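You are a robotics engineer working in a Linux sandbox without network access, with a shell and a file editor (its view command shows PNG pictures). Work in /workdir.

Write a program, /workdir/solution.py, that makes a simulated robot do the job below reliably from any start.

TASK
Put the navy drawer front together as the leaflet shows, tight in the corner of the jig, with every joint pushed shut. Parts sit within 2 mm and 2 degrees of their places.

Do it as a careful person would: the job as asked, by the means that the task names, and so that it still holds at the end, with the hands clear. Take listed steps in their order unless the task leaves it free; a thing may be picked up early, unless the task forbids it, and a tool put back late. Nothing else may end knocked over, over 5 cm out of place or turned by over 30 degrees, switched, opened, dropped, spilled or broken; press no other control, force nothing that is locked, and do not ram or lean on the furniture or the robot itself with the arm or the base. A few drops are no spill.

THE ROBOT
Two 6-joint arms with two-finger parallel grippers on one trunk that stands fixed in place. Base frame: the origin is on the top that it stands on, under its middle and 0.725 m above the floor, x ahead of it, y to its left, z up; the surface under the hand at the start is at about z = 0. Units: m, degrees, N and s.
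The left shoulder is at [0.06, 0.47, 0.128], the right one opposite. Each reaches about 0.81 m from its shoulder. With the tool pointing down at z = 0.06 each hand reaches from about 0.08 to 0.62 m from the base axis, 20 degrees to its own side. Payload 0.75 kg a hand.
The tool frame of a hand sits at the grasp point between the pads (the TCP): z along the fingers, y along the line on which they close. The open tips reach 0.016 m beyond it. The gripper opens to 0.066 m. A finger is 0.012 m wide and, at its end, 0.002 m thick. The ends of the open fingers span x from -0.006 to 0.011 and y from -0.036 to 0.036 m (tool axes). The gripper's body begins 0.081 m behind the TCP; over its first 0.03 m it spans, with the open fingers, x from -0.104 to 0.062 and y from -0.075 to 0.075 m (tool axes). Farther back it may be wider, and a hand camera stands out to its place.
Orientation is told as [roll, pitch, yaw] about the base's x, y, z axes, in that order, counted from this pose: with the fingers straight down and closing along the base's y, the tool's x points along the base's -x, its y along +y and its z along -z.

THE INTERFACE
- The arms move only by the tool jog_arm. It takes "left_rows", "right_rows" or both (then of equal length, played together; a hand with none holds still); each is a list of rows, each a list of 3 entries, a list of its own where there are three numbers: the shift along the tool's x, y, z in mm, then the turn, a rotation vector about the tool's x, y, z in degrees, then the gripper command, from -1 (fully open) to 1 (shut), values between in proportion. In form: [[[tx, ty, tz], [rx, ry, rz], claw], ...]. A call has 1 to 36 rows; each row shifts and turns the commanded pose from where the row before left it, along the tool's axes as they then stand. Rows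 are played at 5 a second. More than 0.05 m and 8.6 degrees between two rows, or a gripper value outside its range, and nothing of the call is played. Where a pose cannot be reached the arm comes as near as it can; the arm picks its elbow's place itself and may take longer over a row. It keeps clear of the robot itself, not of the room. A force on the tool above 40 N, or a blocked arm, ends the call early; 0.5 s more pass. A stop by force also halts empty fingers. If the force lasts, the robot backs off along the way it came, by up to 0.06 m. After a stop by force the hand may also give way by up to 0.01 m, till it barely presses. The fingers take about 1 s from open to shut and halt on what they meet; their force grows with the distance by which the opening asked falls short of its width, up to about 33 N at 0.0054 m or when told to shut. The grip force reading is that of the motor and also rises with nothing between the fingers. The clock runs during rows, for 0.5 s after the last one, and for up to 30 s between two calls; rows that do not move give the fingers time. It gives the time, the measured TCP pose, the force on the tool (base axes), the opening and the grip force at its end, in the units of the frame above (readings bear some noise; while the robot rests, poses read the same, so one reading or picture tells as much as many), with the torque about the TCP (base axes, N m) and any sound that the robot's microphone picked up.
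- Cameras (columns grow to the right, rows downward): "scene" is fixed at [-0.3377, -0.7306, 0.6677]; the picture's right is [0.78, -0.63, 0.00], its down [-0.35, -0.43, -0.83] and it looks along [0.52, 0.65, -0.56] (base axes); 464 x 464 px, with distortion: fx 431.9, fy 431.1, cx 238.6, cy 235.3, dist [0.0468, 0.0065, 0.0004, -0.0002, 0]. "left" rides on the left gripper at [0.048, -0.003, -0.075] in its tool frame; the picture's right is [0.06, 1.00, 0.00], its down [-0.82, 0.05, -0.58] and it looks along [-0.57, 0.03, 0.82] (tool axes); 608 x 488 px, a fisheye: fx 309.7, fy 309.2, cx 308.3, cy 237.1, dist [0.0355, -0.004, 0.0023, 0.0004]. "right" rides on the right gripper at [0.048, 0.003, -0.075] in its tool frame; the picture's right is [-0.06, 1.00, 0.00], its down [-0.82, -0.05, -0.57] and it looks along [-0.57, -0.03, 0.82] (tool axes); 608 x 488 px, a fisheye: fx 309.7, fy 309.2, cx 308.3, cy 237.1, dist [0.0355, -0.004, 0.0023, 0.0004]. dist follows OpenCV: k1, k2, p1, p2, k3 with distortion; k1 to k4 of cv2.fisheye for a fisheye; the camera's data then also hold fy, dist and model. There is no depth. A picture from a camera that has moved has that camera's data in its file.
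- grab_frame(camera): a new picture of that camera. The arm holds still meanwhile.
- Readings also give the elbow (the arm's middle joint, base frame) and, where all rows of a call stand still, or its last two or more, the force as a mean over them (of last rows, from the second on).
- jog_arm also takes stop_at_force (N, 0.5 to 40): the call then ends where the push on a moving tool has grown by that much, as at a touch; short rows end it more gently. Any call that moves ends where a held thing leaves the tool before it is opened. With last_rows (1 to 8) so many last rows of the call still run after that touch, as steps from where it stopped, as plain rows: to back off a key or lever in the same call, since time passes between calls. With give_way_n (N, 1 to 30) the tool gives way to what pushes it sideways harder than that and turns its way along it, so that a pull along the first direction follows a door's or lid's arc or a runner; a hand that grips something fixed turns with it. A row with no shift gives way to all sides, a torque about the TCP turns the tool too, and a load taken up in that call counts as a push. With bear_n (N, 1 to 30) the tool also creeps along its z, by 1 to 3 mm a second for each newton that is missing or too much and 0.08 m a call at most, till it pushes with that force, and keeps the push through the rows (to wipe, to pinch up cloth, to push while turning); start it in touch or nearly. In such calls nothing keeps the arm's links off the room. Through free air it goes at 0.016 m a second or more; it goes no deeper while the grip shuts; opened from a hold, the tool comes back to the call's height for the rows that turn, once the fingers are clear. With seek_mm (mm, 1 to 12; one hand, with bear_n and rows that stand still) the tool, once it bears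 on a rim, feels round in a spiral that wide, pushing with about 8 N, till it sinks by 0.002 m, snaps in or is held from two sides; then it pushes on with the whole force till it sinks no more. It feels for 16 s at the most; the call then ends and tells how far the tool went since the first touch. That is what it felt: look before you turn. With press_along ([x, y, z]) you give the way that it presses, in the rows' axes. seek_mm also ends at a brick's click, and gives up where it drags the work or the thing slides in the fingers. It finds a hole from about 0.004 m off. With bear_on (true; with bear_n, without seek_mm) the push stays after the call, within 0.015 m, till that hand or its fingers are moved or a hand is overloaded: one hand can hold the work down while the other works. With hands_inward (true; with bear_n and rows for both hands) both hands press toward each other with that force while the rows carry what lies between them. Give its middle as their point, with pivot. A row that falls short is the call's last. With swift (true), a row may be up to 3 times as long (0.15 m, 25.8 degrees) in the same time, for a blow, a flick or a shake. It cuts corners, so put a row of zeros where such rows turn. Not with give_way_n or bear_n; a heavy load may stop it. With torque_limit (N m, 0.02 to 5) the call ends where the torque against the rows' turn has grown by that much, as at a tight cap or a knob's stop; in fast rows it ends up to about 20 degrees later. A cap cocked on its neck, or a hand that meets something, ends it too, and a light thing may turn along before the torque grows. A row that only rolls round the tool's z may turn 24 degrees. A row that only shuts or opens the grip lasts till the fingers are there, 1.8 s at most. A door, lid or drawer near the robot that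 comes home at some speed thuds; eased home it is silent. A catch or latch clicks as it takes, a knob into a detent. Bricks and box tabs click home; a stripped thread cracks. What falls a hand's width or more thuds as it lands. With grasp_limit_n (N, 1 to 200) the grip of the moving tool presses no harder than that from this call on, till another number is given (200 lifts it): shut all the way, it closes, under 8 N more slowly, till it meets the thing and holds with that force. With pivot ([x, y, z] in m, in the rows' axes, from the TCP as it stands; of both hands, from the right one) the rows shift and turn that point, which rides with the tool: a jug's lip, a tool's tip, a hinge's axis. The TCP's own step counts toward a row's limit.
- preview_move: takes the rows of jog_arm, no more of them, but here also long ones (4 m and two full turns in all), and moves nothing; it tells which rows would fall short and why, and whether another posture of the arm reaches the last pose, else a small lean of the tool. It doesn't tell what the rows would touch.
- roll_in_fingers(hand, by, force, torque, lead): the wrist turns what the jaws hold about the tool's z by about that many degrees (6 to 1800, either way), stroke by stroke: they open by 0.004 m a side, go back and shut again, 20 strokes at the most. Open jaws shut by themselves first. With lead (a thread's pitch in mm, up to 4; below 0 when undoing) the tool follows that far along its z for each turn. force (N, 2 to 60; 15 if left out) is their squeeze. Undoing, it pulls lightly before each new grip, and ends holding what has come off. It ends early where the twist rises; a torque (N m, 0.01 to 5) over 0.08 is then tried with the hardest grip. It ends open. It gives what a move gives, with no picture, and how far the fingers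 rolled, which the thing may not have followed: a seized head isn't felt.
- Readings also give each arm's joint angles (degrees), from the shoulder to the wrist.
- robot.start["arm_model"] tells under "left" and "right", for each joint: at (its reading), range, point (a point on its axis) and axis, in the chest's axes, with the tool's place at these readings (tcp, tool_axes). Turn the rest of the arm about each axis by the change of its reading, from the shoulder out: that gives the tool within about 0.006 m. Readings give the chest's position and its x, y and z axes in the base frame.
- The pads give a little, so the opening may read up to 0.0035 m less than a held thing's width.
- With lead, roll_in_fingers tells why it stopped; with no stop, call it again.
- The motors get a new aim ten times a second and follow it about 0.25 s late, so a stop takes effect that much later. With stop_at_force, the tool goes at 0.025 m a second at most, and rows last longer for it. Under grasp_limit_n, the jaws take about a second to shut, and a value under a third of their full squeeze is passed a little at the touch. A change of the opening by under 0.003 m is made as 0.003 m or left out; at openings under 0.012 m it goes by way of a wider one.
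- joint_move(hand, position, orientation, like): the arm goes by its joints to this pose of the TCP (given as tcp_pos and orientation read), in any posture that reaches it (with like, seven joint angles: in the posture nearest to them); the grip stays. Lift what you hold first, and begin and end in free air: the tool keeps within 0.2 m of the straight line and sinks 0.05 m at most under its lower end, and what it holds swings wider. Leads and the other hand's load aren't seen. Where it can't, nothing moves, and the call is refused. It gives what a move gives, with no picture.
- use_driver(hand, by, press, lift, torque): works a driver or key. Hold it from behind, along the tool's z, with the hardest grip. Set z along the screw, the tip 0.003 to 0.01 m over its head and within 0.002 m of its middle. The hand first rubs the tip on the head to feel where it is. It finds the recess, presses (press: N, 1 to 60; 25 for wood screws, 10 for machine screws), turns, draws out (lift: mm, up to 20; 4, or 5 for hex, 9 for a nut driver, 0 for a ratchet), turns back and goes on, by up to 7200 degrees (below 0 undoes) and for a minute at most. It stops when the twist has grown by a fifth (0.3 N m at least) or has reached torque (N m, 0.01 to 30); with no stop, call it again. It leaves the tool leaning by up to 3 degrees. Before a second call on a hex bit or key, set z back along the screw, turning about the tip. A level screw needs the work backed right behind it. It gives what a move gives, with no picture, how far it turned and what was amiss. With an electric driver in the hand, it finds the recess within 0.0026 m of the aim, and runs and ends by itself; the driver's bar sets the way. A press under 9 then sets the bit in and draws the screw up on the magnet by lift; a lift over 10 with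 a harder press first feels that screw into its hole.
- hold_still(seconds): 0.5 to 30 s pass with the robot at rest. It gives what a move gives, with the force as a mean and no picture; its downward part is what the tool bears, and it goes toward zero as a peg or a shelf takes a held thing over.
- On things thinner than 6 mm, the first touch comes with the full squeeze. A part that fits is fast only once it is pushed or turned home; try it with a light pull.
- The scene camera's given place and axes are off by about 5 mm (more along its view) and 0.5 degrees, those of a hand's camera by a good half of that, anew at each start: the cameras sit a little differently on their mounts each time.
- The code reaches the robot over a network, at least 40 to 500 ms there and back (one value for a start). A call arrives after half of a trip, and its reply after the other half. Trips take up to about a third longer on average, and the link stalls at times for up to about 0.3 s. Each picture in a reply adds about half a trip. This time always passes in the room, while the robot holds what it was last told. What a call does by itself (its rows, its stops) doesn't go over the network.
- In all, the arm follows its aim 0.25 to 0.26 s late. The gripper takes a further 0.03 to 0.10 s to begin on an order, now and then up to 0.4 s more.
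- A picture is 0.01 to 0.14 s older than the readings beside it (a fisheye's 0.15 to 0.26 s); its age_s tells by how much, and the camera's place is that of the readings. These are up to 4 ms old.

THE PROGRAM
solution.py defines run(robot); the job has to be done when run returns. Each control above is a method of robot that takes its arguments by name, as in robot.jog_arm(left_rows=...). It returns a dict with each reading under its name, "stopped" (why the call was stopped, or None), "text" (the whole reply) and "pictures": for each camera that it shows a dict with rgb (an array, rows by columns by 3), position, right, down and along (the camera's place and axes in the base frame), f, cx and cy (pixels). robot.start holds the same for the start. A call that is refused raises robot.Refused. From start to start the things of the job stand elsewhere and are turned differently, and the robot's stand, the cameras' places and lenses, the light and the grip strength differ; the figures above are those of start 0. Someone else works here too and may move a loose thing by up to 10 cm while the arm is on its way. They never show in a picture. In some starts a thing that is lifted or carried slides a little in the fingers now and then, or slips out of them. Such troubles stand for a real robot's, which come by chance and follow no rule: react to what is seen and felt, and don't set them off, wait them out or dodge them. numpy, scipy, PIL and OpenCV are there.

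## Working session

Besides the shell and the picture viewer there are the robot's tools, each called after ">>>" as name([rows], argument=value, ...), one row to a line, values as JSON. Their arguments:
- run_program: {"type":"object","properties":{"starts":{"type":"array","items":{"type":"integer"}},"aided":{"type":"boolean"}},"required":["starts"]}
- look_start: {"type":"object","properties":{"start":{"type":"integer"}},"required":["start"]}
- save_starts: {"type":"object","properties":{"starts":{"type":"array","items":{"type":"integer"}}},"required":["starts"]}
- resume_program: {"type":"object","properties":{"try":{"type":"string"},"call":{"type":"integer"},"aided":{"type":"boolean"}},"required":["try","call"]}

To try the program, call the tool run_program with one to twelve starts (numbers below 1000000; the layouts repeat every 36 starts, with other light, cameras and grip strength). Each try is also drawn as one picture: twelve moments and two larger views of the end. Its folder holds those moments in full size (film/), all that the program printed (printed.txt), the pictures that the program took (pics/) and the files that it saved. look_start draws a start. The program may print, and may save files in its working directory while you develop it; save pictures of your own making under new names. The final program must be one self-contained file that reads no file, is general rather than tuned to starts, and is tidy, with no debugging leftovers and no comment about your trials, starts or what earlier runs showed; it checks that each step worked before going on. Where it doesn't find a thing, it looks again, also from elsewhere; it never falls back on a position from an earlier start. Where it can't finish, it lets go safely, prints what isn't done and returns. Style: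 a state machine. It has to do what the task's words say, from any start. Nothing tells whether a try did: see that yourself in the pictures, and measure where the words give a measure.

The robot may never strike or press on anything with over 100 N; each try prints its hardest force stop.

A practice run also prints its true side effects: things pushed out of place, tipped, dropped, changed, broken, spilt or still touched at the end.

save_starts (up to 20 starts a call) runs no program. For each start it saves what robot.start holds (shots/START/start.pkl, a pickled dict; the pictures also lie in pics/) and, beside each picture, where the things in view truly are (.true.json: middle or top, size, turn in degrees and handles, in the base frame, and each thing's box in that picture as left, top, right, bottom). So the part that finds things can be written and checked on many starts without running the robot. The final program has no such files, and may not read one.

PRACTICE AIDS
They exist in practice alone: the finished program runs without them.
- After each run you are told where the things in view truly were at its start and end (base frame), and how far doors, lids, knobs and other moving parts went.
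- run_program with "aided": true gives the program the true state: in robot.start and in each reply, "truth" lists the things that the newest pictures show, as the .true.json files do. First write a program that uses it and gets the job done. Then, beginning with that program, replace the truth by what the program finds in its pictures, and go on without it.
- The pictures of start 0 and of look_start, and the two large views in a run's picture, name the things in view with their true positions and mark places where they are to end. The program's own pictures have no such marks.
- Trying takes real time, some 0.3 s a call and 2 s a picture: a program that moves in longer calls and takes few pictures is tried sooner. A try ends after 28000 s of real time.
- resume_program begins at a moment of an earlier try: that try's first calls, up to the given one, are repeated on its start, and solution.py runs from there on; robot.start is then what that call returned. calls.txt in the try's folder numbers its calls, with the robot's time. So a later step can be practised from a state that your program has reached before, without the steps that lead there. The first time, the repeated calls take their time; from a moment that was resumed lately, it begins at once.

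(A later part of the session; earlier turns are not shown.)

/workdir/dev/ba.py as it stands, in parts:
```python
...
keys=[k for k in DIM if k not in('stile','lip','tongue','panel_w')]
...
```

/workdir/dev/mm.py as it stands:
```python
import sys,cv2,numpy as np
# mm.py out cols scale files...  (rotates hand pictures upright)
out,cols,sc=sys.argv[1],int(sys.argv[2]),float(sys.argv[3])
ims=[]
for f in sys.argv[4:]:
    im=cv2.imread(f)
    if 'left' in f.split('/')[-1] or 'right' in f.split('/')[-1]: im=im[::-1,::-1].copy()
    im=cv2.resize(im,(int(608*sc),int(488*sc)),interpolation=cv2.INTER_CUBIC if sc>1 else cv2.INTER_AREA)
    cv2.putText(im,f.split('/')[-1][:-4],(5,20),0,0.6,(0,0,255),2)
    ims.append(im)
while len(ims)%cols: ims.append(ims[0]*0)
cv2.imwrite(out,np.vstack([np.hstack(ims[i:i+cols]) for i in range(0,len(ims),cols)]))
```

```bash
cd /workdir; cat src/a_geom.py src/b_shapes.py src/c_view.py
```

```text
import cv2
import numpy as np
from scipy.spatial.transform import Rotation

MM = 0.001
DEG = np.pi / 180
EX, EY, EZ = np.eye(3)
TOOL_DOWN = np.diag([-1.0, 1.0, -1.0])


# ---------------------------------------------------------------- poses

def rot(vector):
    return Rotation.from_rotvec(vector).as_matrix()


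def rotvec(matrix):
    return Rotation.from_matrix(matrix).as_rotvec()


def pose(position=(0, 0, 0), axes=None):
    T = np.eye(4)
    T[:3, 3] = position
    if axes is not None:
        T[:3, :3] = axes
    return T


def flat_pose(x, y, z, yaw):
    return pose((x, y, z), rot(yaw * EZ))


def tool_pose(position, heading, lean=0.0):
    """A hand whose camera faces `heading`; a positive lean turns the camera downward."""
    return pose(position, rot(heading * EZ) @ rot(lean * EY) @ TOOL_DOWN)


def inverse(T):
    return pose(-T[:3, :3].T @ T[:3, 3], T[:3, :3].T)


def apply(T, points):
    return np.asarray(points, float) @ T[:3, :3].T + T[:3, 3]


def nudged(T, step):
    """T shifted by step[:3] and turned about its own origin by step[3:], in base axes."""
    return pose(T[:3, 3] + step[:3], rot(step[3:]) @ T[:3, :3])


def offset(T, reference):
    """The step that takes `reference` to T."""
    return np.r_[T[:3, 3] - reference[:3, 3], rotvec(T[:3, :3] @ reference[:3, :3].T)]


def yaw_of(T):
    return np.arctan2(T[1, 0], T[0, 0])


def heading_of(tool):
    return np.arctan2(-tool[0, 1], tool[1, 1])


def wrap(angle):
    return (angle + np.pi) % (2 * np.pi) - np.pi


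def towards(angle):
    return np.array([np.cos(angle), np.sin(angle), 0.0])


def unit(vectors):
    return vectors / (np.linalg.norm(vectors, axis=-1, keepdims=True) + 1e-12)


# ---------------------------------------------------------------- shapes
# A part's frame lies in the middle of its underside, x along it, the groove on +y.
# The jig's frame lies on the bench under the inner corner, x ahead, y to the left.

DIM = dict(width=49.1, thick=18.9, stile=140.0, rail=202.0, tongue=8.5, lip=6.4, panel_w=59.0, panel_t=12.6,
           field_l=207.2, field_w=48.5, board=11.6, fence=11.1, fence_w=26.0, far_l=340.0, left_l=150.0,
           board_x=175.0, board_y=345.0, s1=20.0, s2=170.0, s3=320.0, s4=30.0, s5=130.0, s6=165.0, s7=15.0, s8=330.0, sm=13.0, head=1.4)

DARK, PALE, CREASE = 0, 1, 2


class Shape:
    """Solid boxes, the edges that show in pictures, and screw heads."""

    def __init__(self, name, length=0.0, width=0.0, height=0.0):
        self.name, self.length, self.width, self.height = name, length, width, height
        self.solids, self.navy, self.edges, self.screws = [], [], [], np.zeros((0, 3))

    def solid(self, low, high, navy=False):
        self.solids.append((np.array(low, float), np.array(high, float)))
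        self.navy.append(navy)

    def edge(self, a, b, inward, look, facing=(), weight=1.0):
        """It shows when the camera lies on the positive side of all the `facing` normals."""
        self.edges.append((np.array(a, float), np.array(b, float), np.array(inward, float), look, facing, weight))

    def navy_block(self, tenon=None):
        hx, hy, top = self.length / 2, self.width / 2, self.height
        self.solid((-hx, -hy, 0), (hx, hy, top), True)
        for sign in (-1, 1):
            for out, a, b in ((sign * EY, np.array([-hx, sign * hy, 0]), np.array([hx, sign * hy, 0])),
                              (sign * EX, np.array([sign * hx, -hy, 0]), np.array([sign * hx, hy, 0]))):
                self.edge(a + top * EZ, b + top * EZ, -out, DARK, (-out,))
                self.edge(a + top * EZ, b + top * EZ, -out, CREASE, (out,), 0.5)
                if tenon is None or not out[0]:
                    self.edge(a, b, EZ, DARK, (out,), 0.7)
            for side in (-1, 1):
                foot = np.array([sign * hx, side * hy, 0])
                if tenon is None and side < 0:
                    self.edge(foot, foot + top * EZ, -sign * EX, DARK, (side * EY, -sign * EX))
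                    self.edge(foot, foot + top * EZ, -side * EY, DARK, (-side * EY, sign * EX))

    def top_face(self, x0, x1, y0, y1, z, look, sides="nfrl", weight=1.0):
        for key, a, b, inward in (("n", (x0, y0, z), (x0, y1, z), EX), ("f", (x1, y0, z), (x1, y1, z), -EX),
                                  ("r", (x0, y0, z), (x1, y0, z), EY), ("l", (x0, y1, z), (x1, y1, z), -EY)):
            if key in sides:
                self.edge(a, b, inward, look, (), weight)


def make_shapes(DIM):
    d = {k: v * MM for k, v in DIM.items()}
    stile = Shape("stile", d["stile"], d["width"], d["thick"])
    stile.navy_block()
    rail = Shape("rail", d["rail"], d["width"], d["thick"])
    rail.navy_block(tenon=True)
    reach = d["rail"] / 2 + d["tongue"]
    rail.solid((-reach, -d["width"] / 2, d["lip"]), (reach, d["width"] / 2 - d["tongue"], d["panel_t"]))
    panel = Shape("panel", 2 * reach, d["panel_w"], d["panel_t"])
    panel.solid((-reach, -d["panel_w"] / 2, d["lip"]), (reach, d["panel_w"] / 2, d["panel_t"]))
    panel.top_face(-d["field_l"] / 2, d["field_l"] / 2, -d["field_w"] / 2, d["field_w"] / 2, d["panel_t"], DARK)
    jig = Shape("jig")
    z0, z1, w = d["board"], d["board"] + d["fence"], d["fence_w"]
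    jig.solid((-d["board_x"], -d["board_y"], 0), (w, w, z0))
    jig.solid((0, -d["far_l"], z0), (w, 0, z1))
    jig.solid((-d["left_l"], 0, z0), (w, w, z1))
    jig.top_face(0, w, -d["far_l"], 0, z1, PALE, "nfr")
    jig.top_face(-d["left_l"], 0, 0, w, z1, PALE, "nrl")
    jig.top_face(0, w, 0, w, z1, PALE, "fl")
    jig.top_face(-d["board_x"], 0, -d["board_y"], w, z0, PALE, "nr", 0.7)
    m = d["sm"]
    jig.screws = np.array([(m, -d["s1"], z1), (m, -d["s2"], z1), (m, -d["s3"], z1), (-d["s4"], m, z1), (-d["s5"], m, z1),
                           (-d["s6"], d["s7"], z0), (-d["s6"], -d["s8"], z0)]) + d["head"] * EZ
    return stile, rail, panel, jig


STILE, RAIL, PANEL, JIG = make_shapes(DIM)


class Body:
    def __init__(self, shape, T, sigma=None):
        self.shape, self.T, self.sigma = shape, T, sigma


# ---------------------------------------------------------------- pictures

# The outline of a finger in tool axes; y counts outward from its pad.
FINGER = np.array([(17.8, 22.6, -29.2), (8.6, 0.8, 18.8), (-1.2, 0.2, 17.3), (-26.2, 7.0, -52.7)]) * MM
FINGER_COVER = [np.array(points) * MM for points in (
    [(22.4, 33.5, -53.2), (8.6, 0.8, 18.8), (-1.2, 0.2, 17.3), (-28, 6.8, -55), (-30, 6, -80), (-30, 60, -80)],
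    [(26, 7, -44.6), (26, 60, -44.6), (-10, 60, -80), (-10, 20, -60)])]


def finger_points(outline, opening, side):
    return (outline + opening / 2 * EY) * (1, side, 1)


def sample(image, uv):
    uv = np.asarray(uv, np.float32)
    if not uv.size:
        return np.zeros(uv.shape[:-1] + image.shape[2:], image.dtype)
    grid = uv.reshape(len(uv), -1, 2)
    out = cv2.remap(image, grid[..., 0], grid[..., 1], cv2.INTER_LINEAR, borderMode=cv2.BORDER_CONSTANT)
    return out.reshape(uv.shape[:-1] + image.shape[2:])


def find_steps(image, uv, normal, reach):
    """Along each normal, within `reach` pixels: where the image rises most, and by how much."""
    along = np.arange(-reach - 1.5, reach + 1.51, 0.5)
    line = uv[:, None] + along[None, :, None] * normal[:, None]
    across = normal[:, None, ::-1] * (-1, 1)
    profile = sum(sample(image, line + k * across) for k in (-1.5, 0, 1.5)) / 3
    rise, along = profile[:, 4:] - profile[:, :-4], along[2:-2]
    best = np.argmax((rise * np.exp(-0.5 * (along / (1.2 * reach)) ** 2))[:, 1:-1], axis=1) + 1
    a, b, c = (rise[np.arange(len(best)), best + k] for k in (-1, 0, 1))
    return along[best] + 0.5 * np.clip(0.5 * (a - c) / np.minimum(a - 2 * b + c, -1e-6), -1, 1), b


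def blocked(eye, points, bodies, navy_only=False):
    """Which lines from the eye to the points run through a body."""
    hit = np.zeros(len(points), bool)
    for body in bodies:
        back = inverse(body.T)
        start = apply(back, eye)
        way = apply(back, points) - start
        way[np.abs(way) < 1e-9] = 1e-9
        for (low, high), navy in zip(body.shape.solids, body.shape.navy):
            if navy or not navy_only:
                t0, t1 = (low + 0.4 * MM - start) / way, (high - 0.4 * MM - start) / way
                enter, leave = np.minimum(t0, t1).max(1), np.maximum(t0, t1).min(1)
                hit |= (enter < leave) & (enter < 1) & (leave > 0)
    return hit


class View:
    """A hand camera's picture with its pose T in the room, as far as that is known."""

    def __init__(self, picture, mount, opening):
        self.focal = np.array([picture["f"], picture["fy"]])
        self.centre = np.array([picture["cx"], picture["cy"]])
        self.k = np.asarray(picture["dist"], float)
        self.rgb = np.asarray(picture["rgb"])
        self.colour = cv2.GaussianBlur(self.rgb.astype(np.float32), (0, 0), 0.7)
        self.T = np.eye(4)
        self.cover(mount, opening)
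        red, green, blue = cv2.split(self.colour)
        bright = self.colour[(self.free > 0) & (red > 1.15 * blue + 5) & (red > 70)]
        self.wood = np.median(bright, axis=0) if len(bright) > 500 else np.array([175.0, 145.0, 115.0])
        red, green, blue = cv2.split((self.colour / self.wood).astype(np.float32))
        self.cool = cv2.GaussianBlur(np.log((blue + 0.08) / (red + 0.08)), (0, 0), 0.8)
        self.red, self.blue = red, blue
        self.looks = {DARK: red, PALE: -blue, CREASE: -blue}

    def cover(self, mount, opening):
        """Mark the pixels that the fingers and the lens rim leave free."""
        free = np.zeros(self.rgb.shape[:2], np.uint8)
        cv2.circle(free, tuple(int(c) for c in self.centre), int(1.08 * self.focal[0]), 1, -1)
        for outline in FINGER_COVER:
            for side in (-1, 1):
                corners = finger_points(outline, opening, side)
                rim = np.concatenate([np.linspace(a, b, 12) for a, b in zip(corners, np.roll(corners, -1, 0))])
                cv2.fillPoly(free, [np.round(self.project(rim, mount)).astype(np.int32)], 0)
        free[-25:] = 0
        self.room = cv2.distanceTransform(np.pad(free, 1), cv2.DIST_L2, 3)[1:-1, 1:-1]
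        self.free = (self.room > 4).astype(np.float32)

    def bend(self, angle):
        return 1 + angle ** 2 * np.polyval(self.k[::-1], angle ** 2)

    def project(self, points, T=None):
        local = apply(inverse(self.T if T is None else T), points)
        radius = np.hypot(local[..., 0], local[..., 1]) + 1e-12
        angle = np.minimum(np.arctan2(radius, local[..., 2]), 1.9)
        return self.centre + self.focal * local[..., :2] * (angle * self.bend(angle) / radius)[..., None]

    def slopes(self, points, T=None):
        """The change of each point's pixel with its place: n x 2 x 3."""
        here = self.project(points, T)
        return np.stack([(self.project(points + 1e-5 * axis, T) - here) / 1e-5 for axis in np.eye(3)], -1)

    def top_view(self, image, frame, xs, ys, z):
        grid = np.stack(np.broadcast_arrays(xs[:, None], ys[None, :], z), -1)
        uv = self.project(apply(frame, grid))
        return sample(image, uv), sample(self.free, uv) > 0.99

    def outline(self, body, bodies, spacing=5.0):
        """Points on the body's edges that ought to show: place, outward normal in the picture, look, weight, edge."""
        eye = self.T[:3, 3]
        local_eye = apply(inverse(body.T), eye)
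        found = []
        for number, (a, b, inward, look, facing, weight) in enumerate(body.shape.edges):
            coarse = self.project(apply(body.T, np.linspace(a, b, 9)))
            run = np.r_[0, np.cumsum(np.minimum(np.linalg.norm(np.diff(coarse, axis=0), axis=1), 300))]
            if run[-1] < 8:
                continue
            share = np.interp(np.linspace(3, run[-1] - 3, int(run[-1] / spacing) + 1), run, np.linspace(0, 1, 9))
            points = a + share[:, None] * (b - a)
            sight = unit(local_eye - points)
            for normal in facing:
                keep = sight @ normal > (0.25 if look == CREASE else 0)
                points, sight = points[keep], sight[keep]
            found.append(np.c_[points, np.tile(np.r_[unit(b - a), inward, look, weight, number], (len(points), 1))])
        found = np.concatenate(found) if found else np.zeros((0, 12))
        world = apply(body.T, found[:, :3])
        keep = (sample(self.room, self.project(world)) > 5) & ~blocked(eye, world, bodies)
        found, world = found[keep], world[keep]
        slopes = self.slopes(world)
        tangent, inward = (np.einsum("nij,nj->ni", slopes, found[:, k:k + 3] @ body.T[:3, :3].T) for k in (3, 6))
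        normal = unit(tangent)[:, ::-1] * (-1, 1)
        normal *= -np.sign((normal * inward).sum(1))[:, None]
        gradient = np.einsum("ni,nij->nj", normal, slopes)
        beside = world + 4 * gradient / (gradient ** 2).sum(1, keepdims=True)
        others = [other for other in bodies if other is not body]
        keep = (found[:, 9] != DARK) | ~blocked(eye, eye + 3 * (beside - eye), others, navy_only=True)
        keep &= ~blocked(eye, beside, others)| (found[:, 9] == PALE)
        return found[keep, :3], normal[keep], found[keep, 9], found[keep, 10], found[keep, 11]

    def measure(self, body, bodies, reach):
        """Rows of: point on the body, pixel where it was seen, normal, weight (0 if it was not seen), edge."""
        points, normal, look, weight, edge = self.outline(body, bodies)
        uv = self.project(apply(body.T, points))
        for kind, least in ((DARK, 0.06), (PALE, 0.04), (CREASE, 0.025)):
            pick = np.flatnonzero(look == kind)
            if len(pick):
                shift, rise = find_steps(self.looks[kind], uv[pick], normal[pick], reach)
                uv[pick] += shift[:, None] * normal[pick]
                inner = uv[pick] - 3 * normal[pick]
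                good = (rise > least) & (sample(self.room, uv[pick]) > 4)
                if kind == PALE:
                    good &= sample(self.red, inner) > 0.7
                else:
                    good &= sample(self.red, inner) < 0.7
                if kind == CREASE:
                    good &= sample(self.red, uv[pick] + 2 * normal[pick]) < 0.4
                weight[pick] *= good
        rows = np.c_[points, uv, normal, weight, edge]
        return np.r_[rows, self.measure_screws(body, bodies, reach)]

    def measure_screws(self, body, bodies, reach):
        rows = [np.zeros((0, 9))]
        for number, point in enumerate(body.shape.screws):
            world = apply(body.T, point[None])
            uv, slope = self.project(world), self.slopes(world)[0, :, :2]
            scale = np.linalg.svd(slope, compute_uv=False)
            if sample(self.room, uv)[0] < 4 + 4 * MM * scale[0] or scale[1] < 450 or blocked(self.T[:3, 3], world, bodies)[0]:
                continue
            span = min(reach / scale[1], 14 * MM) + 7 * MM
            steps = np.arange(-span, span, 0.5 * MM)
            patch, seen = self.top_view(self.cool, body.T, point[0] + steps, point[1] + steps, point[2])
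            seen &= self.top_view(self.red, body.T, point[0] + steps, point[1] + steps, point[2])[0] > 0.3
            patch = np.where(seen, np.minimum(patch - np.median(patch), 0.3), 0).astype(np.float32)
            blob = cv2.GaussianBlur(patch, (0, 0), 4) - cv2.GaussianBlur(patch, (0, 0), 9)
            i, j = np.unravel_index(np.argmax(blob), blob.shape)
            if blob[i, j] < 0.025 or min(i, j, len(steps) - 1 - i, len(steps) - 1 - j) < 10:
                continue
            mass = np.maximum(blob[i - 6:i + 7, j - 6:j + 7] - 0.6 * blob[i, j], 0)
            shift = [mass.sum(1) @ steps[i - 6:i + 7], mass.sum(0) @ steps[j - 6:j + 7], 0] / mass.sum()
            uv = self.project(apply(body.T, point + shift))
            rows.append([np.r_[point, uv, normal, 1.5, 100 + number] for normal in np.eye(2)])
        return np.concatenate(rows)

    def errors(self, body, rows):
        """Pixel errors of the rows, and their change with steps of the camera and of the body."""
        world = apply(body.T, rows[:, :3])
        error = ((self.project(world) - rows[:, 3:5]) * rows[:, 5:7]).sum(1)
        gradient = np.einsum("ni,nij->nj", rows[:, 5:7], self.slopes(world))
        by_camera = -np.c_[gradient, np.cross(world - self.T[:3, 3], gradient)]
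        return error, by_camera, np.c_[gradient, np.cross(world - body.T[:3, 3], gradient)]


def nominal_mount(picture, tool):
    axes = np.array([picture["right"], picture["down"], picture["along"]], float).T
    return inverse(tool) @ pose(picture["position"], Rotation.from_matrix(axes).as_matrix())


def fit_mount(views, opening, nominal):
    """The camera's place on the hand, from the outline of the fingers."""
    shares = (np.linspace(0.3, 0.95, 14), np.linspace(0.2, 0.8, 5), np.linspace(0.05, 0.9, 16))
    points, tangents = [], []
    for side in (-1, 1):
        corners = finger_points(FINGER, opening, side)
        for a, b, share in zip(corners, corners[1:], shares):
            points += list(a + share[:, None] * (b - a))
            tangents += [side * unit(b - a)] * len(share)
    points, tangents = np.array(points), np.array(tangents)
    image = np.mean([np.minimum(view.red, 0.9) for view in views], axis=0)
    view, mount = views[0], nominal
    prior = 1 / np.r_[[3 * MM] * 3, [0.25 * DEG] * 3] ** 2
    for reach in (34, 24, 16, 10, 6, 4, 3):
        slopes = view.slopes(points, mount)
        normal = unit(np.einsum("nij,nj->ni", slopes, tangents))[:, ::-1] * (-1, 1)
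        shift, rise = find_steps(image, view.project(points, mount), normal, reach)
        gradient = np.einsum("ni,nij->nj", normal, slopes)
        jacobian = -np.c_[gradient, np.cross(points - mount[:3, 3], gradient)]
        step = np.zeros(6)
        for _ in range(5):
            weight = (rise > 0.05) / (1 + ((jacobian @ step - shift) / (reach / 5)) ** 2)
            step = np.linalg.solve(jacobian.T @ (jacobian * weight[:, None]) + np.diag(prior),
                                   jacobian.T @ (weight * shift) - prior * offset(mount, nominal))
        mount = nudged(mount, step)
    return mount, np.mean((rise > 0.05) & (np.abs(shift) < 1))


def fit(view, bodies, camera_sigma, reaches=(12, 8, 5, 3, 3), scenery=()):
    """Move the camera, and the bodies that have a sigma, till their edges lie on the picture's.

    Each body gets `seen` (edge points that ought to show) and `support` (the share found in place)."""
    everything = list(bodies) + list(scenery)
    size = 6 * (1 + len(bodies))
    prior = np.zeros((size, size))
    prior[:6, :6] = np.linalg.inv(camera_sigma) if np.ndim(camera_sigma) == 2 else np.diag(1 / camera_sigma ** 2)
    for n, body in enumerate(bodies, 1):
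        sigma = np.full(6, 1e-6) if body.sigma is None else body.sigma
        prior[6 * n:6 * n + 6, 6 * n:6 * n + 6] = np.diag(1 / sigma ** 2)
    movers = [view] + list(bodies)
    starts = [mover.T for mover in movers]
    for reach in reaches:
        for body in bodies:
            body.rows = view.measure(body, everything, reach)
        for softness in (reach / 2, reach / 4, reach / 6):
            normal = prior.copy()
            pull = prior @ np.concatenate([offset(mover.T, start) for mover, start in zip(movers, starts)])
            for n, body in enumerate(bodies, 1):
                error, by_camera, by_body = view.errors(body, body.rows)
                jacobian = np.c_[by_camera, by_body]
                weight = 0.25 * body.rows[:, 7] ** 2 / (1 + (error / max(softness, 0.7)) ** 2)
                index = np.r_[0:6, 6 * n:6 * n + 6]
                normal[np.ix_(index, index)] += jacobian.T @ (jacobian * weight[:, None])
                pull[index] += jacobian.T @ (weight * error)
            step = -np.linalg.solve(normal, pull)
            for n, mover in enumerate(movers):
                mover.T = nudged(mover.T, step[6 * n:6 * n + 6])
    spread = np.linalg.inv(normal)
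    view.spread = spread[:6, :6]
    for n, body in enumerate(bodies, 1):
        body.spread = spread[6 * n:6 * n + 6, 6 * n:6 * n + 6]
        body.error = view.errors(body, body.rows)[0]
        body.good = (np.abs(body.error) < 1.5) & (body.rows[:, 7] > 0)
        body.seen = len(body.rows)
        body.support = body.good.mean() if body.seen else 0.0


def find_jig(view):
    """The best match for the two pale fences in a view from above."""
    cell = 2.5 * MM
    xs, ys = np.arange(-0.1, 0.65, cell), np.arange(-0.55, 0.55, cell)
    width = int(round(DIM["fence_w"] * MM / cell))
    far, left = int(DIM["far_l"] * MM / cell), int(DIM["left_l"] * MM / cell)
    best = (-np.inf, None)
    for yaw in np.arange(-20, 20.1, 2) * DEG:
        frame = flat_pose(0, 0, 0, yaw)
        top, seen = view.top_view(view.blue, frame, xs, ys, (DIM["board"] + DIM["fence"]) * MM)
        top = cv2.blur(np.log(top + 0.05), (3, 3))
        score = 0
        for axis, length in ((0, far), (1, left)):
            def moved(image, by):
                return np.roll(image, by, axis)
            inside = np.minimum(moved(top, 2), moved(top, -2))
            ridge = np.clip(inside - np.maximum(moved(top, width - 2), moved(top, 2 - width)), -0.05, 0.15)
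            ridge = (ridge * (seen & moved(seen, width) & moved(seen, -width))).astype(np.float32)
            size = (length, 3) if axis == 0 else (3, length)
            total = cv2.blur(ridge, size) * length * (1 if axis == 0 else 1.5)
            score = score + np.roll(np.roll(total, length // 2, 1 - axis), -width // 2, axis)
        i, j = np.unravel_index(np.argmax(score), score.shape)
        if score[i, j] > best[0]:
            best = (score[i, j], frame @ pose((xs[i], ys[j], 0)))
    return best
```

```bash
cd /workdir; cat dev/vis.py dev/lib0.py dev/t7.py; cat solution.py | tail -70
```

```text
import pickle,glob,sys,time
for _f in sorted(glob.glob('/workdir/src/[a-y]_*.py')): exec(compile(open(_f).read(),_f,'exec'))
np.set_printoptions(precision=2,suppress=True,linewidth=200)
def readT(rd,h): return pose(rd[h+'_tcp_pos'],Rotation.from_euler('xyz',rd[h+'_orientation'],degrees=True).as_matrix()@TOOL_DOWN)
def camT(p): return pose(p['position'],Rotation.from_matrix(np.array([p['right'],p['down'],p['along']]).T).as_matrix())
def overlay(view,bodies,gamma=0.7,mask=True,text=None):
    im=(255*(view.rgb/255.)**gamma).astype(np.uint8)
    if mask: im[(view.room>0)&(view.room<1.5)]=(255,255,0)
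    for b in bodies:
        rows=getattr(b,'rows',None)
        if rows is None: continue
        uv=view.project(apply(b.T,rows[:,:3]))
        e=view.errors(b,rows)[0]
        for u,r,k in zip(uv,rows,e):
            c=(0,255,0) if r[7]>0 and abs(k)<1.5 else (255,0,0) if r[7]>0 else (255,0,255)
            cv2.circle(im,tuple(int(x) for x in np.round(u*16)),16*(1 if r[8]<100 else 5),c,-1 if r[8]<100 else 1,cv2.LINE_AA,4)
    im=im[::-1,::-1].copy()
    if text: cv2.putText(im,text,(5,20),0,0.6,(255,60,60),2)
    return im
def mont(ims,cols,fn,sc=1):
    ims=list(ims)
    while len(ims)%cols: ims.append(ims[0]*0)
    M=np.vstack([np.hstack(ims[i:i+cols]) for i in range(0,len(ims),cols)])[...,::-1]
    if sc!=1: M=cv2.resize(M,None,fx=sc,fy=sc,interpolation=cv2.INTER_AREA)
    cv2.imwrite(fn,M)
SH={'short stile':STILE,'long rail':RAIL,'center panel':PANEL}
def truth_bodies(tr):
    return [Body(SH[t['name']],flat_pose(t['centre'][0],t['centre'][1],t['centre'][2]-t['size'][2]/2 if t['centre'][2]>0.011 else 0,t['yaw']*DEG)) for t in tr if t['name'] in SH]
import numpy as np, pickle, json
from scipy.spatial.transform import Rotation as Rot
R0=np.diag([-1.,1.,-1.])
def ori2R(o): return Rot.from_euler('xyz',o,degrees=True).as_matrix()@R0
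def R2ori(R): return Rot.from_matrix(R@R0).as_euler('xyz',degrees=True)
LOG=[]
class Arm:
    def __init__(s,robot,side):
        s.r=robot; s.side=side; s.rd=robot.start
        s.p=np.array(s.rd[side+'_tcp_pos']); s.R=ori2R(s.rd[side+'_orientation']); s.claw=-1
    def rows(s,p,R,step=0.03,astep=7,claw=None):
        claw=s.claw if claw is None else claw
        p=np.array(p,float)
        rv=Rot.from_matrix(s.R.T@R).as_rotvec()
        n=int(max(1,np.ceil(np.linalg.norm(p-s.p)/step),np.ceil(np.degrees(np.linalg.norm(rv))/astep)))
        rows=[];dp=(p-s.p)/n;Rc=s.R.copy();dR=Rot.from_rotvec(rv/n).as_matrix()
        for i in range(n):
            rows.append([list(map(float,Rc.T@dp*1000)),list(map(float,np.degrees(rv/n))),float(claw)])
            Rc=Rc@dR
        s.p=p;s.R=R;s.claw=claw
        return rows
    def go(s,p,o,step=0.03,claw=None,**kw):
        rows=s.rows(p,ori2R(o),step,claw=claw)
        for i in range(0,len(rows),36):
            s.rd=s.r.jog_arm(**{s.side+'_rows':rows[i:i+36]},**kw)
        s.show('go',p,o); return s.rd
    def show(s,*a):
        d=s.rd;h=s.side
        print(h,a,'t',d['t'],d[h+'_tcp_pos'],d[h+'_orientation'],'F',d[h+'_force'],'op',d[h+'_opening'],d[h+'_finger_force'],'J',d[h+'_joint angles'],d['stopped'],list(d.get('pictures',{})))
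    def snap(s,tag=''):
        d=s.r.grab_frame(camera=s.side); LOG.append((tag,d)); return d
exec(open('dev/vis.py').read())
from scipy.optimize import least_squares
IDX=[0,1,3,4,5,6]
def chain(m,q):
    T=np.eye(4);P=[];A=[]
    for i,qi in zip(IDX,q):
        a=unit(np.array(m['axis'][i]));p=np.array(m['point'][i])+[0,0,.128]
        P.append(apply(T,p));A.append(T[:3,:3]@a)
        R=rot(a*(qi-m['at'][i]*DEG));T=T@pose(p-R@p,R)
    return T@pose(np.array(m['tcp'])+[0,0,.128],Rotation.from_matrix(np.array(m['tool_axes']).T).as_matrix()),np.array(P),np.array(A)
B=pickle.load(open('dev/ba1.0.pkl','rb'))
for s,am,JT,V in B[:1]+B[3:4]:
    for h in('left','right'):
        print(s,h)
        for v in V:
            if v['h']!=h: continue
            q=np.array(v['rd'][h+'_joint angles'])[IDX]*DEG
            T,P,A=chain(am[h],q);Tr=v['T0']@inverse(v['mount']);Tt=v['T']@inverse(v['mount'])
            J=np.c_[np.cross(A,Tr[:3,3]-P),A].T
            e=offset(Tt,Tr)
            print(np.round(q/DEG),'fk',np.round(np.abs(offset(T,Tr))[:3].max()*1000,1),'e',np.round(e*np.r_[[1000]*3,[57.3]*3],1),'dq',np.round(np.linalg.solve(J,e)/DEG,1),'sd',np.round(np.sqrt(np.diag(v['C'])[[0,3]])*[1000,57],1),round(v['sc'],2))
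import numpy as np, pickle, json
from scipy.spatial.transform import Rotation as Rot
R0=np.diag([-1.,1.,-1.])
def ori2R(o): return Rot.from_euler('xyz',o,degrees=True).as_matrix()@R0
def R2ori(R): return Rot.from_matrix(R@R0).as_euler('xyz',degrees=True)
LOG=[]
class Arm:
    def __init__(s,robot,side):
        s.r=robot; s.side=side; s.rd=robot.start
        s.p=np.array(s.rd[side+'_tcp_pos']); s.R=ori2R(s.rd[side+'_orientation']); s.claw=-1
    def rows(s,p,R,step=0.03,astep=7,claw=None):
        claw=s.claw if claw is None else claw
        p=np.array(p,float)
        rv=Rot.from_matrix(s.R.T@R).as_rotvec()
        n=int(max(1,np.ceil(np.linalg.norm(p-s.p)/step),np.ceil(np.degrees(np.linalg.norm(rv))/astep)))
        rows=[];dp=(p-s.p)/n;Rc=s.R.copy();dR=Rot.from_rotvec(rv/n).as_matrix()
        for i in range(n):
            rows.append([list(map(float,Rc.T@dp*1000)),list(map(float,np.degrees(rv/n))),float(claw)])
            Rc=Rc@dR
        s.p=p;s.R=R;s.claw=claw
        return rows
    def go(s,p,o,step=0.03,claw=None,**kw):
        rows=s.rows(p,ori2R(o),step,claw=claw)
        for i in range(0,len(rows),36):
            s.rd=s.r.jog_arm(**{s.side+'_rows':rows[i:i+36]},**kw)
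        s.show('go',p,o); return s.rd
    def show(s,*a):
        d=s.rd;h=s.side
        print(h,a,'t',d['t'],d[h+'_tcp_pos'],d[h+'_orientation'],'F',d[h+'_force'],'op',d[h+'_opening'],d[h+'_finger_force'],'J',d[h+'_joint angles'],d['stopped'],list(d.get('pictures',{})))
    def snap(s,tag=''):
        d=s.r.grab_frame(camera=s.side); LOG.append((tag,d)); return d
def run(robot):
    L=Arm(robot,'left');R=Arm(robot,'right')
    tr=robot.start['truth']
    lf=[t for t in tr if t['name']=='leaflet'][0]['centre']
    jx,jy=lf[0]-0.29,lf[1]-0.0
    rng=np.random.default_rng(int(abs(lf[0]*1e4)))
    def v(A,p,o,tag):
        g=1 if A.side=='left' else -1
        p=np.array(p,float)
        for i in range(50):
            w=p-0.2*ori2R(o)[:,2]-[0.06,0.47*g,0.128]
            if np.linalg.norm(w)<0.58: break
            p[:2]-=0.005*w[:2]/np.linalg.norm(w[:2])
        A.go(p,o,step=0.04); d=A.snap(tag); LOG[-1]=(tag,d,A.rd)
    for A,B,g in((L,R,1),(R,L,-1)):
        B.go([0.25,-0.42*g,0.28],[0,0,0])
        v(A,[jx,jy+0.05*g,0.28],[0,0,0],'jig')
        v(A,[jx-0.03,jy+0.08*g,0.18],[0,15,0],'jig')
        v(A,[jx-0.03,jy+0.08*g,0.10],[0,0,0],'jig')
        v(A,[jx-0.04,jy+0.08*g,0.10],[0,0,45*g],'jig')
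        v(A,[jx-0.03,jy+0.0*g,0.10],[0,0,90*g],'jig')
        v(A,[jx-0.03,jy+0.12*g,0.10],[0,0,90*g],'jig')
        v(A,[jx-0.03,jy+0.12*g,0.10],[0,0,-45*g],'jig')
        v(A,[jx-0.03,jy+0.12*g,0.10],[0,0,-90*g],'jig')
        v(A,[jx-0.03,jy+0.12*g,0.06],[0,0,-90*g],'jig')
        v(A,[jx-0.03,jy+0.12*g,0.12],[0,0,-90*g],'jig')
        v(A,[jx-0.01,jy+0.12*g,0.12],[0,0,-170*g],'jig')
        A.go(A.p+[0,0,0.03],[0,0,-90*g])
        for t in tr:
            if t['name']=='leaflet' or t['centre'][1]*g<0: continue
            c=np.array(t['centre']);h=(t['yaw']+g*20+90)%180-90-g*20
            d=np.array([np.cos(np.radians(h)),np.sin(np.radians(h)),0])
            v(A,c+[0,0,0.15],[0,0,h],'part')
            v(A,c-0.03*d+[0,0,0.07],[0,0,h],'part')
    pickle.dump((LOG,robot.start),open('log.pkl','wb'))
```

View /workdir/start0/pics/000_scene.png

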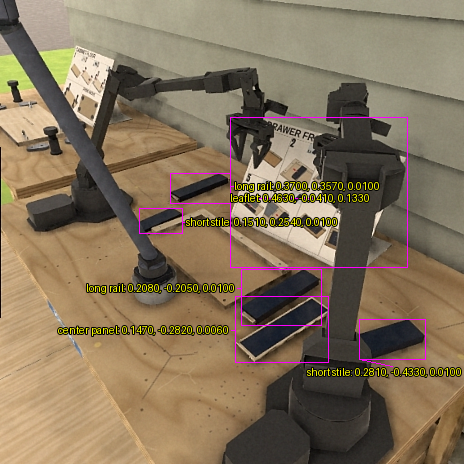

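```bash
cd /workdir; ls start0 start0/pics pics v shots/1 shots/1/pics; cat dev/ba.py; python3 -c "
import pickle,json
s=pickle.load(open('shots/1/start.pkl','rb'));print(s.keys());print(json.dumps(s['arm_model']['left']));print(s['text'][:1500])"; cat shots/1/pics/*scene*.true.json | head -80
```

```text
pics:

shots/1:
pics
start.pkl

shots/1/pics:
000_left.json
000_left.png
000_left.true.json
000_right.json
000_right.png
000_right.true.json
000_scene.json
000_scene.png
000_scene.true.json

start0:
pics

start0/pics:
000_left.json
000_left.png
000_right.json
000_right.png
000_scene.json
000_scene.png

v:
a.png
b.png
m0.png
m1.png
m2.png
o1.txt
o2.txt
exec(open('dev/vis.py').read())
import scipy.sparse as sp, scipy.sparse.linalg as sla
RUNS=[];GAM=float(sys.argv[1]);OLD={o[0]:o for o in pickle.load(open('dev/ba0.pkl','rb'))}
for s in (1,2,6,8,9,20):
    LOG,st=pickle.load(open(f'runs/006_start{s}/log.pkl','rb'))
    parts=truth_bodies(st['truth']);views=[];Js=[]
    for h in('left','right'):
        L=[(d['pictures'][h],rd,tag) for tag,d,rd in LOG if h in d['pictures']]
        nom=nominal_mount(L[0][0],readT(L[0][1],h))
        m,q=fit_mount([View(p,nom,0.066) for p,rd,t in L[:6]],0.066,nom)
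        for i,(p,rd,tag) in enumerate(L):
            v=View(p,m,0.066);v.T0=v.T=camT(p)@inverse(nom)@m;v.rd=rd;v.h=h;v.mount=m;v.tag=tag;v.s=s;v.nom=nom
            del v.colour
            views.append(v)
    J=Body(JIG,OLD[s][2])
    for v,o in zip(views,OLD[s][3]): v.T=o['T'];v.sc=1
    for b in parts: b.T0=b.T
    for v in views: v.rgb=None
    RUNS.append((s,views,J,parts,st['arm_model']))
keys=[k for k in DIM if k not in('stile','lip','tongue','panel_w')]
D=dict(DIM);
def setshapes(D):
    S=make_shapes(D);return {x.name:x for x in S}
for it,reach in enumerate((5,4,3,3)):
    S=setshapes(D);dS=[setshapes({**D,k:D[k]+1}) for k in keys]
    rowsI=[];rowsJ=[];vals=[];res=[];n=0;col=len(keys);stat={}
    def add(r,blocks):
        global n
        for c,Jb in blocks:
            ii,jj=np.nonzero(Jb);rowsI.append(ii+n);rowsJ.append(jj+c);vals.append(Jb[ii,jj])
        res.append(r);n+=len(r)
    ents=[]
    for s,views,J,parts,am in RUNS:
        B=[J]+parts
        for b in B:
            b.shape=S[b.shape.name];b.col=col;col+=6;ents.append(b)
            w=1/np.array([.0004,.0004,1e-6,1e-6,1e-6,.3*DEG]) if b is not J else 1/np.array([1,1,1e-6,1e-6,1e-6,1])
            add(w*(offset(b.T,b.T0) if b is not J else 0),[(b.col,np.diag(w))])
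        for v in views:
            v.col=col;col+=6;ents.append(v);w=1/np.array([.03]*3+[.1]*3);add(w*offset(v.T,v.T0),[(v.col,np.diag(w))])
            if v.sc<0.45: continue
            g=t=0
            for b in B:
                rows=v.measure(b,B,reach);t+=len(rows);rows=rows[rows[:,7]>0]
                if not len(rows): continue
                e,Jc,Jb=v.errors(b,rows);w=0.5*rows[:,7]/np.sqrt(1+(e/(reach/4))**2);g+=(np.abs(e)<1.5).sum()
                G=np.zeros((len(rows),len(keys)));gl=Jb[:,:3]@b.T[:3,:3]
                for ed in np.unique(rows[:,8]).astype(int):
                    k=rows[:,8]==ed
                    for j,S2 in enumerate(dS):
                        s2=S2[b.shape.name]
                        if ed>=100: dp=(s2.screws[ed-100]-b.shape.screws[ed-100])[None]
                        else:
                            a,c=b.shape.edges[ed][:2];a2,c2=s2.edges[ed][:2];sh=((rows[k,:3]-a)@(c-a))/((c-a)@(c-a))
                            dp=(a2-a)+sh[:,None]*((c2-c)-(a2-a))
                        G[k,j]=(gl[k]*dp).sum(1)
                    stat.setdefault((b.shape.name,ed),[]).append(e[k])
                add(w*e,[(0,G*w[:,None]),(v.col,Jc*w[:,None]),(b.col,Jb*w[:,None])])
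            v.sc=g/max(t,1)
    A=sp.csr_matrix((np.concatenate(vals),(np.concatenate(rowsI),np.concatenate(rowsJ))),shape=(n,col));r=np.concatenate(res)
    H=(A.T@A).toarray();H[:len(keys),:len(keys)]+=np.eye(len(keys))*.01
    dx=-np.linalg.solve(H,A.T@r)
    for j,k in enumerate(keys): D[k]+=dx[j]
    for e in ents: e.T=nudged(e.T,dx[e.col:e.col+6])
    if it==3: print(it,{k:round(float(D[k]),1) for k in keys})
C=np.linalg.inv(H)
print(' '.join(f'{k[0][0]}{k[1]}:{np.median(np.concatenate(e)):.2f}/{np.median(np.abs(np.concatenate(e))):.2f}({len(np.concatenate(e))})' for k,e in sorted(stat.items())))
out=[]
for s,views,J,parts,am in RUNS:
    if GAM==1: print(s,J.T[:2,3]*1000,yaw_of(J.T)/DEG,np.array([v.sc for v in views]))
    out.append((s,am,J.T,[dict(h=v.h,T=v.T,T0=v.T0,mount=v.mount,nom=v.nom,rd={k:x for k,x in v.rd.items() if k not in('pictures','text')},sc=v.sc,C=C[v.col:v.col+6,v.col:v.col+6],tag=v.tag) for v in views]))
pickle.dump(out,open(f'dev/ba{GAM}.pkl','wb'))
dict_keys(['stopped', 'text', 't', 'left_tcp_pos', 'left_orientation', 'left_force', 'left_ft_torque', 'left_opening', 'left_finger_force', 'left_joint angles', 'left_elbow', 'right_tcp_pos', 'right_orientation', 'right_force', 'right_ft_torque', 'right_opening', 'right_finger_force', 'right_joint angles', 'right_elbow', 'chest position', 'chest axes', 'pictures', 'arm_model'])
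{"at": [51.33, 15.18, 0.0, 62.36, 0.07, 103.73, 51.0], "range": [[-175.0, 175.0], [-104.0, 70.0], [0.0, 0.0], [2.0, 178.0], [-175.0, 175.0], [-105.0, 126.0], [-175.0, 175.0]], "point": [[0.06, 0.47, -0.048], [0.06, 0.47, 0.0], [0.06, 0.47, 0.0], [0.145, 0.3638, 0.274], [0.267, 0.2113, 0.3171], [0.328, 0.1351, 0.3387], [0.3265, 0.1368, 0.234]], "axis": [[0.0, 0.0, -1.0], [0.7808, 0.6248, 0.0], [0.0, 0.0, 0.0], [0.7808, 0.6248, 0.0], [-0.6101, 0.7624, -0.2157], [0.7809, 0.6246, -0.0013], [0.0149, -0.0166, 0.9998]], "slides": [false, false, false, false, false, false, false], "tcp": [0.3251, 0.1384, 0.139], "tool_axes": [[-0.9999, 0.0051, 0.0142], [0.0053, 0.9999, 0.0165], [-0.0141, 0.0166, -0.9998]]}
t: 0.0
left_tcp_pos: [0.3252, 0.1384, 0.267]
left_orientation: [0.9, 0.8, -0.3]
left_force: [-0.4, 0.1, -0.9]
left_ft_torque: [0.01, -0.02, 0.03]
left_opening: 0.066
left_finger_force: 0.1
left_joint angles: [51.3, 15.2, 0.0, 62.4, 0.1, 103.7, 51.0]
left_elbow: [0.1449, 0.364, 0.4019]
right_tcp_pos: [0.271, -0.0974, 0.2702]
right_orientation: [-1.0, 0.6, 0.4]
right_force: [0.8, -0.2, 0.6]
right_ft_torque: [0.0, 0.0, 0.01]
right_opening: 0.066
right_finger_force: 0.0
right_joint angles: [60.5, 16.2, 0.0, 60.3, 0.0, 104.8, 60.0]
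right_elbow: [0.129, -0.3472, 0.4]
chest position: [0.0001, 0.0, 0.128]
chest axes: [[1.0, 0.0, 0.0], [0.0, 1.0, 0.0], [0.0, 0.0, 1.0]]
{"time_s": 0.0, "things": [{"name": "short stile", "centre": [0.403, -0.399, 0.01], "size": [0.14, 0.049, 0.019], "yaw": -133.0, "tilt": 0, "foot_top_z": [0.0, 0.019], "box": [259, 182, 294, 196]}, {"name": "short stile", "centre": [0.368, 0.358, 0.01], "size": [0.14, 0.049, 0.019], "yaw": 160.0, "tilt": 0, "foot_top_z": [0.0, 0.019], "box": [171, 271, 207, 299]}, {"name": "long rail", "centre": [0.295, 0.498, 0.01], "size": [0.219, 0.049, 0.019], "yaw": -30.0, "tilt": 0, "foot_top_z": [0.0, 0.019], "box": [164, 294, 207, 337]}, {"name": "long rail", "centre": [0.376, -0.174, 0.01], "size": [0.219, 0.049, 0.019], "yaw": 0.0, "tilt": 0, "foot_top_z": [0.0, 0.019], "box": [258, 210, 285, 225]}, {"name": "center panel", "centre": [0.293, -0.258, 0.006], "size": [0.219, 0.059, 0.012], "yaw": 6.0, "tilt": 0, "foot_top_z": [0.0, 0.013], "box": [263, 201, 313, 219]}, {"name": "leaflet", "centre": [0.602, 0.106, 0.133], "size": [0.42, 0.193, 0.265], "yaw": -90.0, "tilt": 0, "foot_top_z": [0.0, 0.265], "box": [120, 149, 221, 269]}]}
```

```bash
cd /workdir; ls runs/006_start1/pics | head -70 | tr '\n' ' '; cat dev/mg.py; python3 dev/mg.py v/a.png 3 0.8 $(ls runs/006_start1/pics/*left.png | sed -n '2p;3p;4p;8p;9p;10p')
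```

```text
000_left.json 000_left.png 000_right.json 000_right.png 000_scene.json 000_scene.png 003_left.json 003_left.png 005_left.json 005_left.png 008_left.json 008_left.png 010_left.json 010_left.png 012_left.json 012_left.png 015_left.json 015_left.png 017_left.json 017_left.png 020_left.json 020_left.png 022_left.json 022_left.png 024_left.json 024_left.png 027_left.json 027_left.png 031_left.json 031_left.png 033_left.json 033_left.png 035_left.json 035_left.png 037_left.json 037_left.png 041_right.json 041_right.png 043_right.json 043_right.png 046_right.json 046_right.png 048_right.json 048_right.png 050_right.json 050_right.png 053_right.json 053_right.png 055_right.json 055_right.png 058_right.json 058_right.png 060_right.json 060_right.png 062_right.json 062_right.png 065_right.json 065_right.png 069_right.json 069_right.png 071_right.json 071_right.png 073_right.json 073_right.png 075_right.json 075_right.png 078_right.json 078_right.png 080_right.json 080_right.png import sys,cv2,numpy as np
# like mm.py with gamma lift
out,cols,sc=sys.argv[1],int(sys.argv[2]),float(sys.argv[3])
ims=[]
for f in sys.argv[4:]:
    im=cv2.imread(f)
    im=(255*(im/255.)**0.55).astype(np.uint8)
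    if 'left' in f.split('/')[-1] or 'right' in f.split('/')[-1]: im=im[::-1,::-1].copy()
    im=cv2.resize(im,(int(608*sc),int(488*sc)),interpolation=cv2.INTER_CUBIC if sc>1 else cv2.INTER_AREA)
    cv2.putText(im,f.split('/')[-1][:-4],(5,20),0,0.6,(0,0,255),2)
    ims.append(im)
while len(ims)%cols: ims.append(ims[0]*0)
cv2.imwrite(out,np.vstack([np.hstack(ims[i:i+cols]) for i in range(0,len(ims),cols)]))
```

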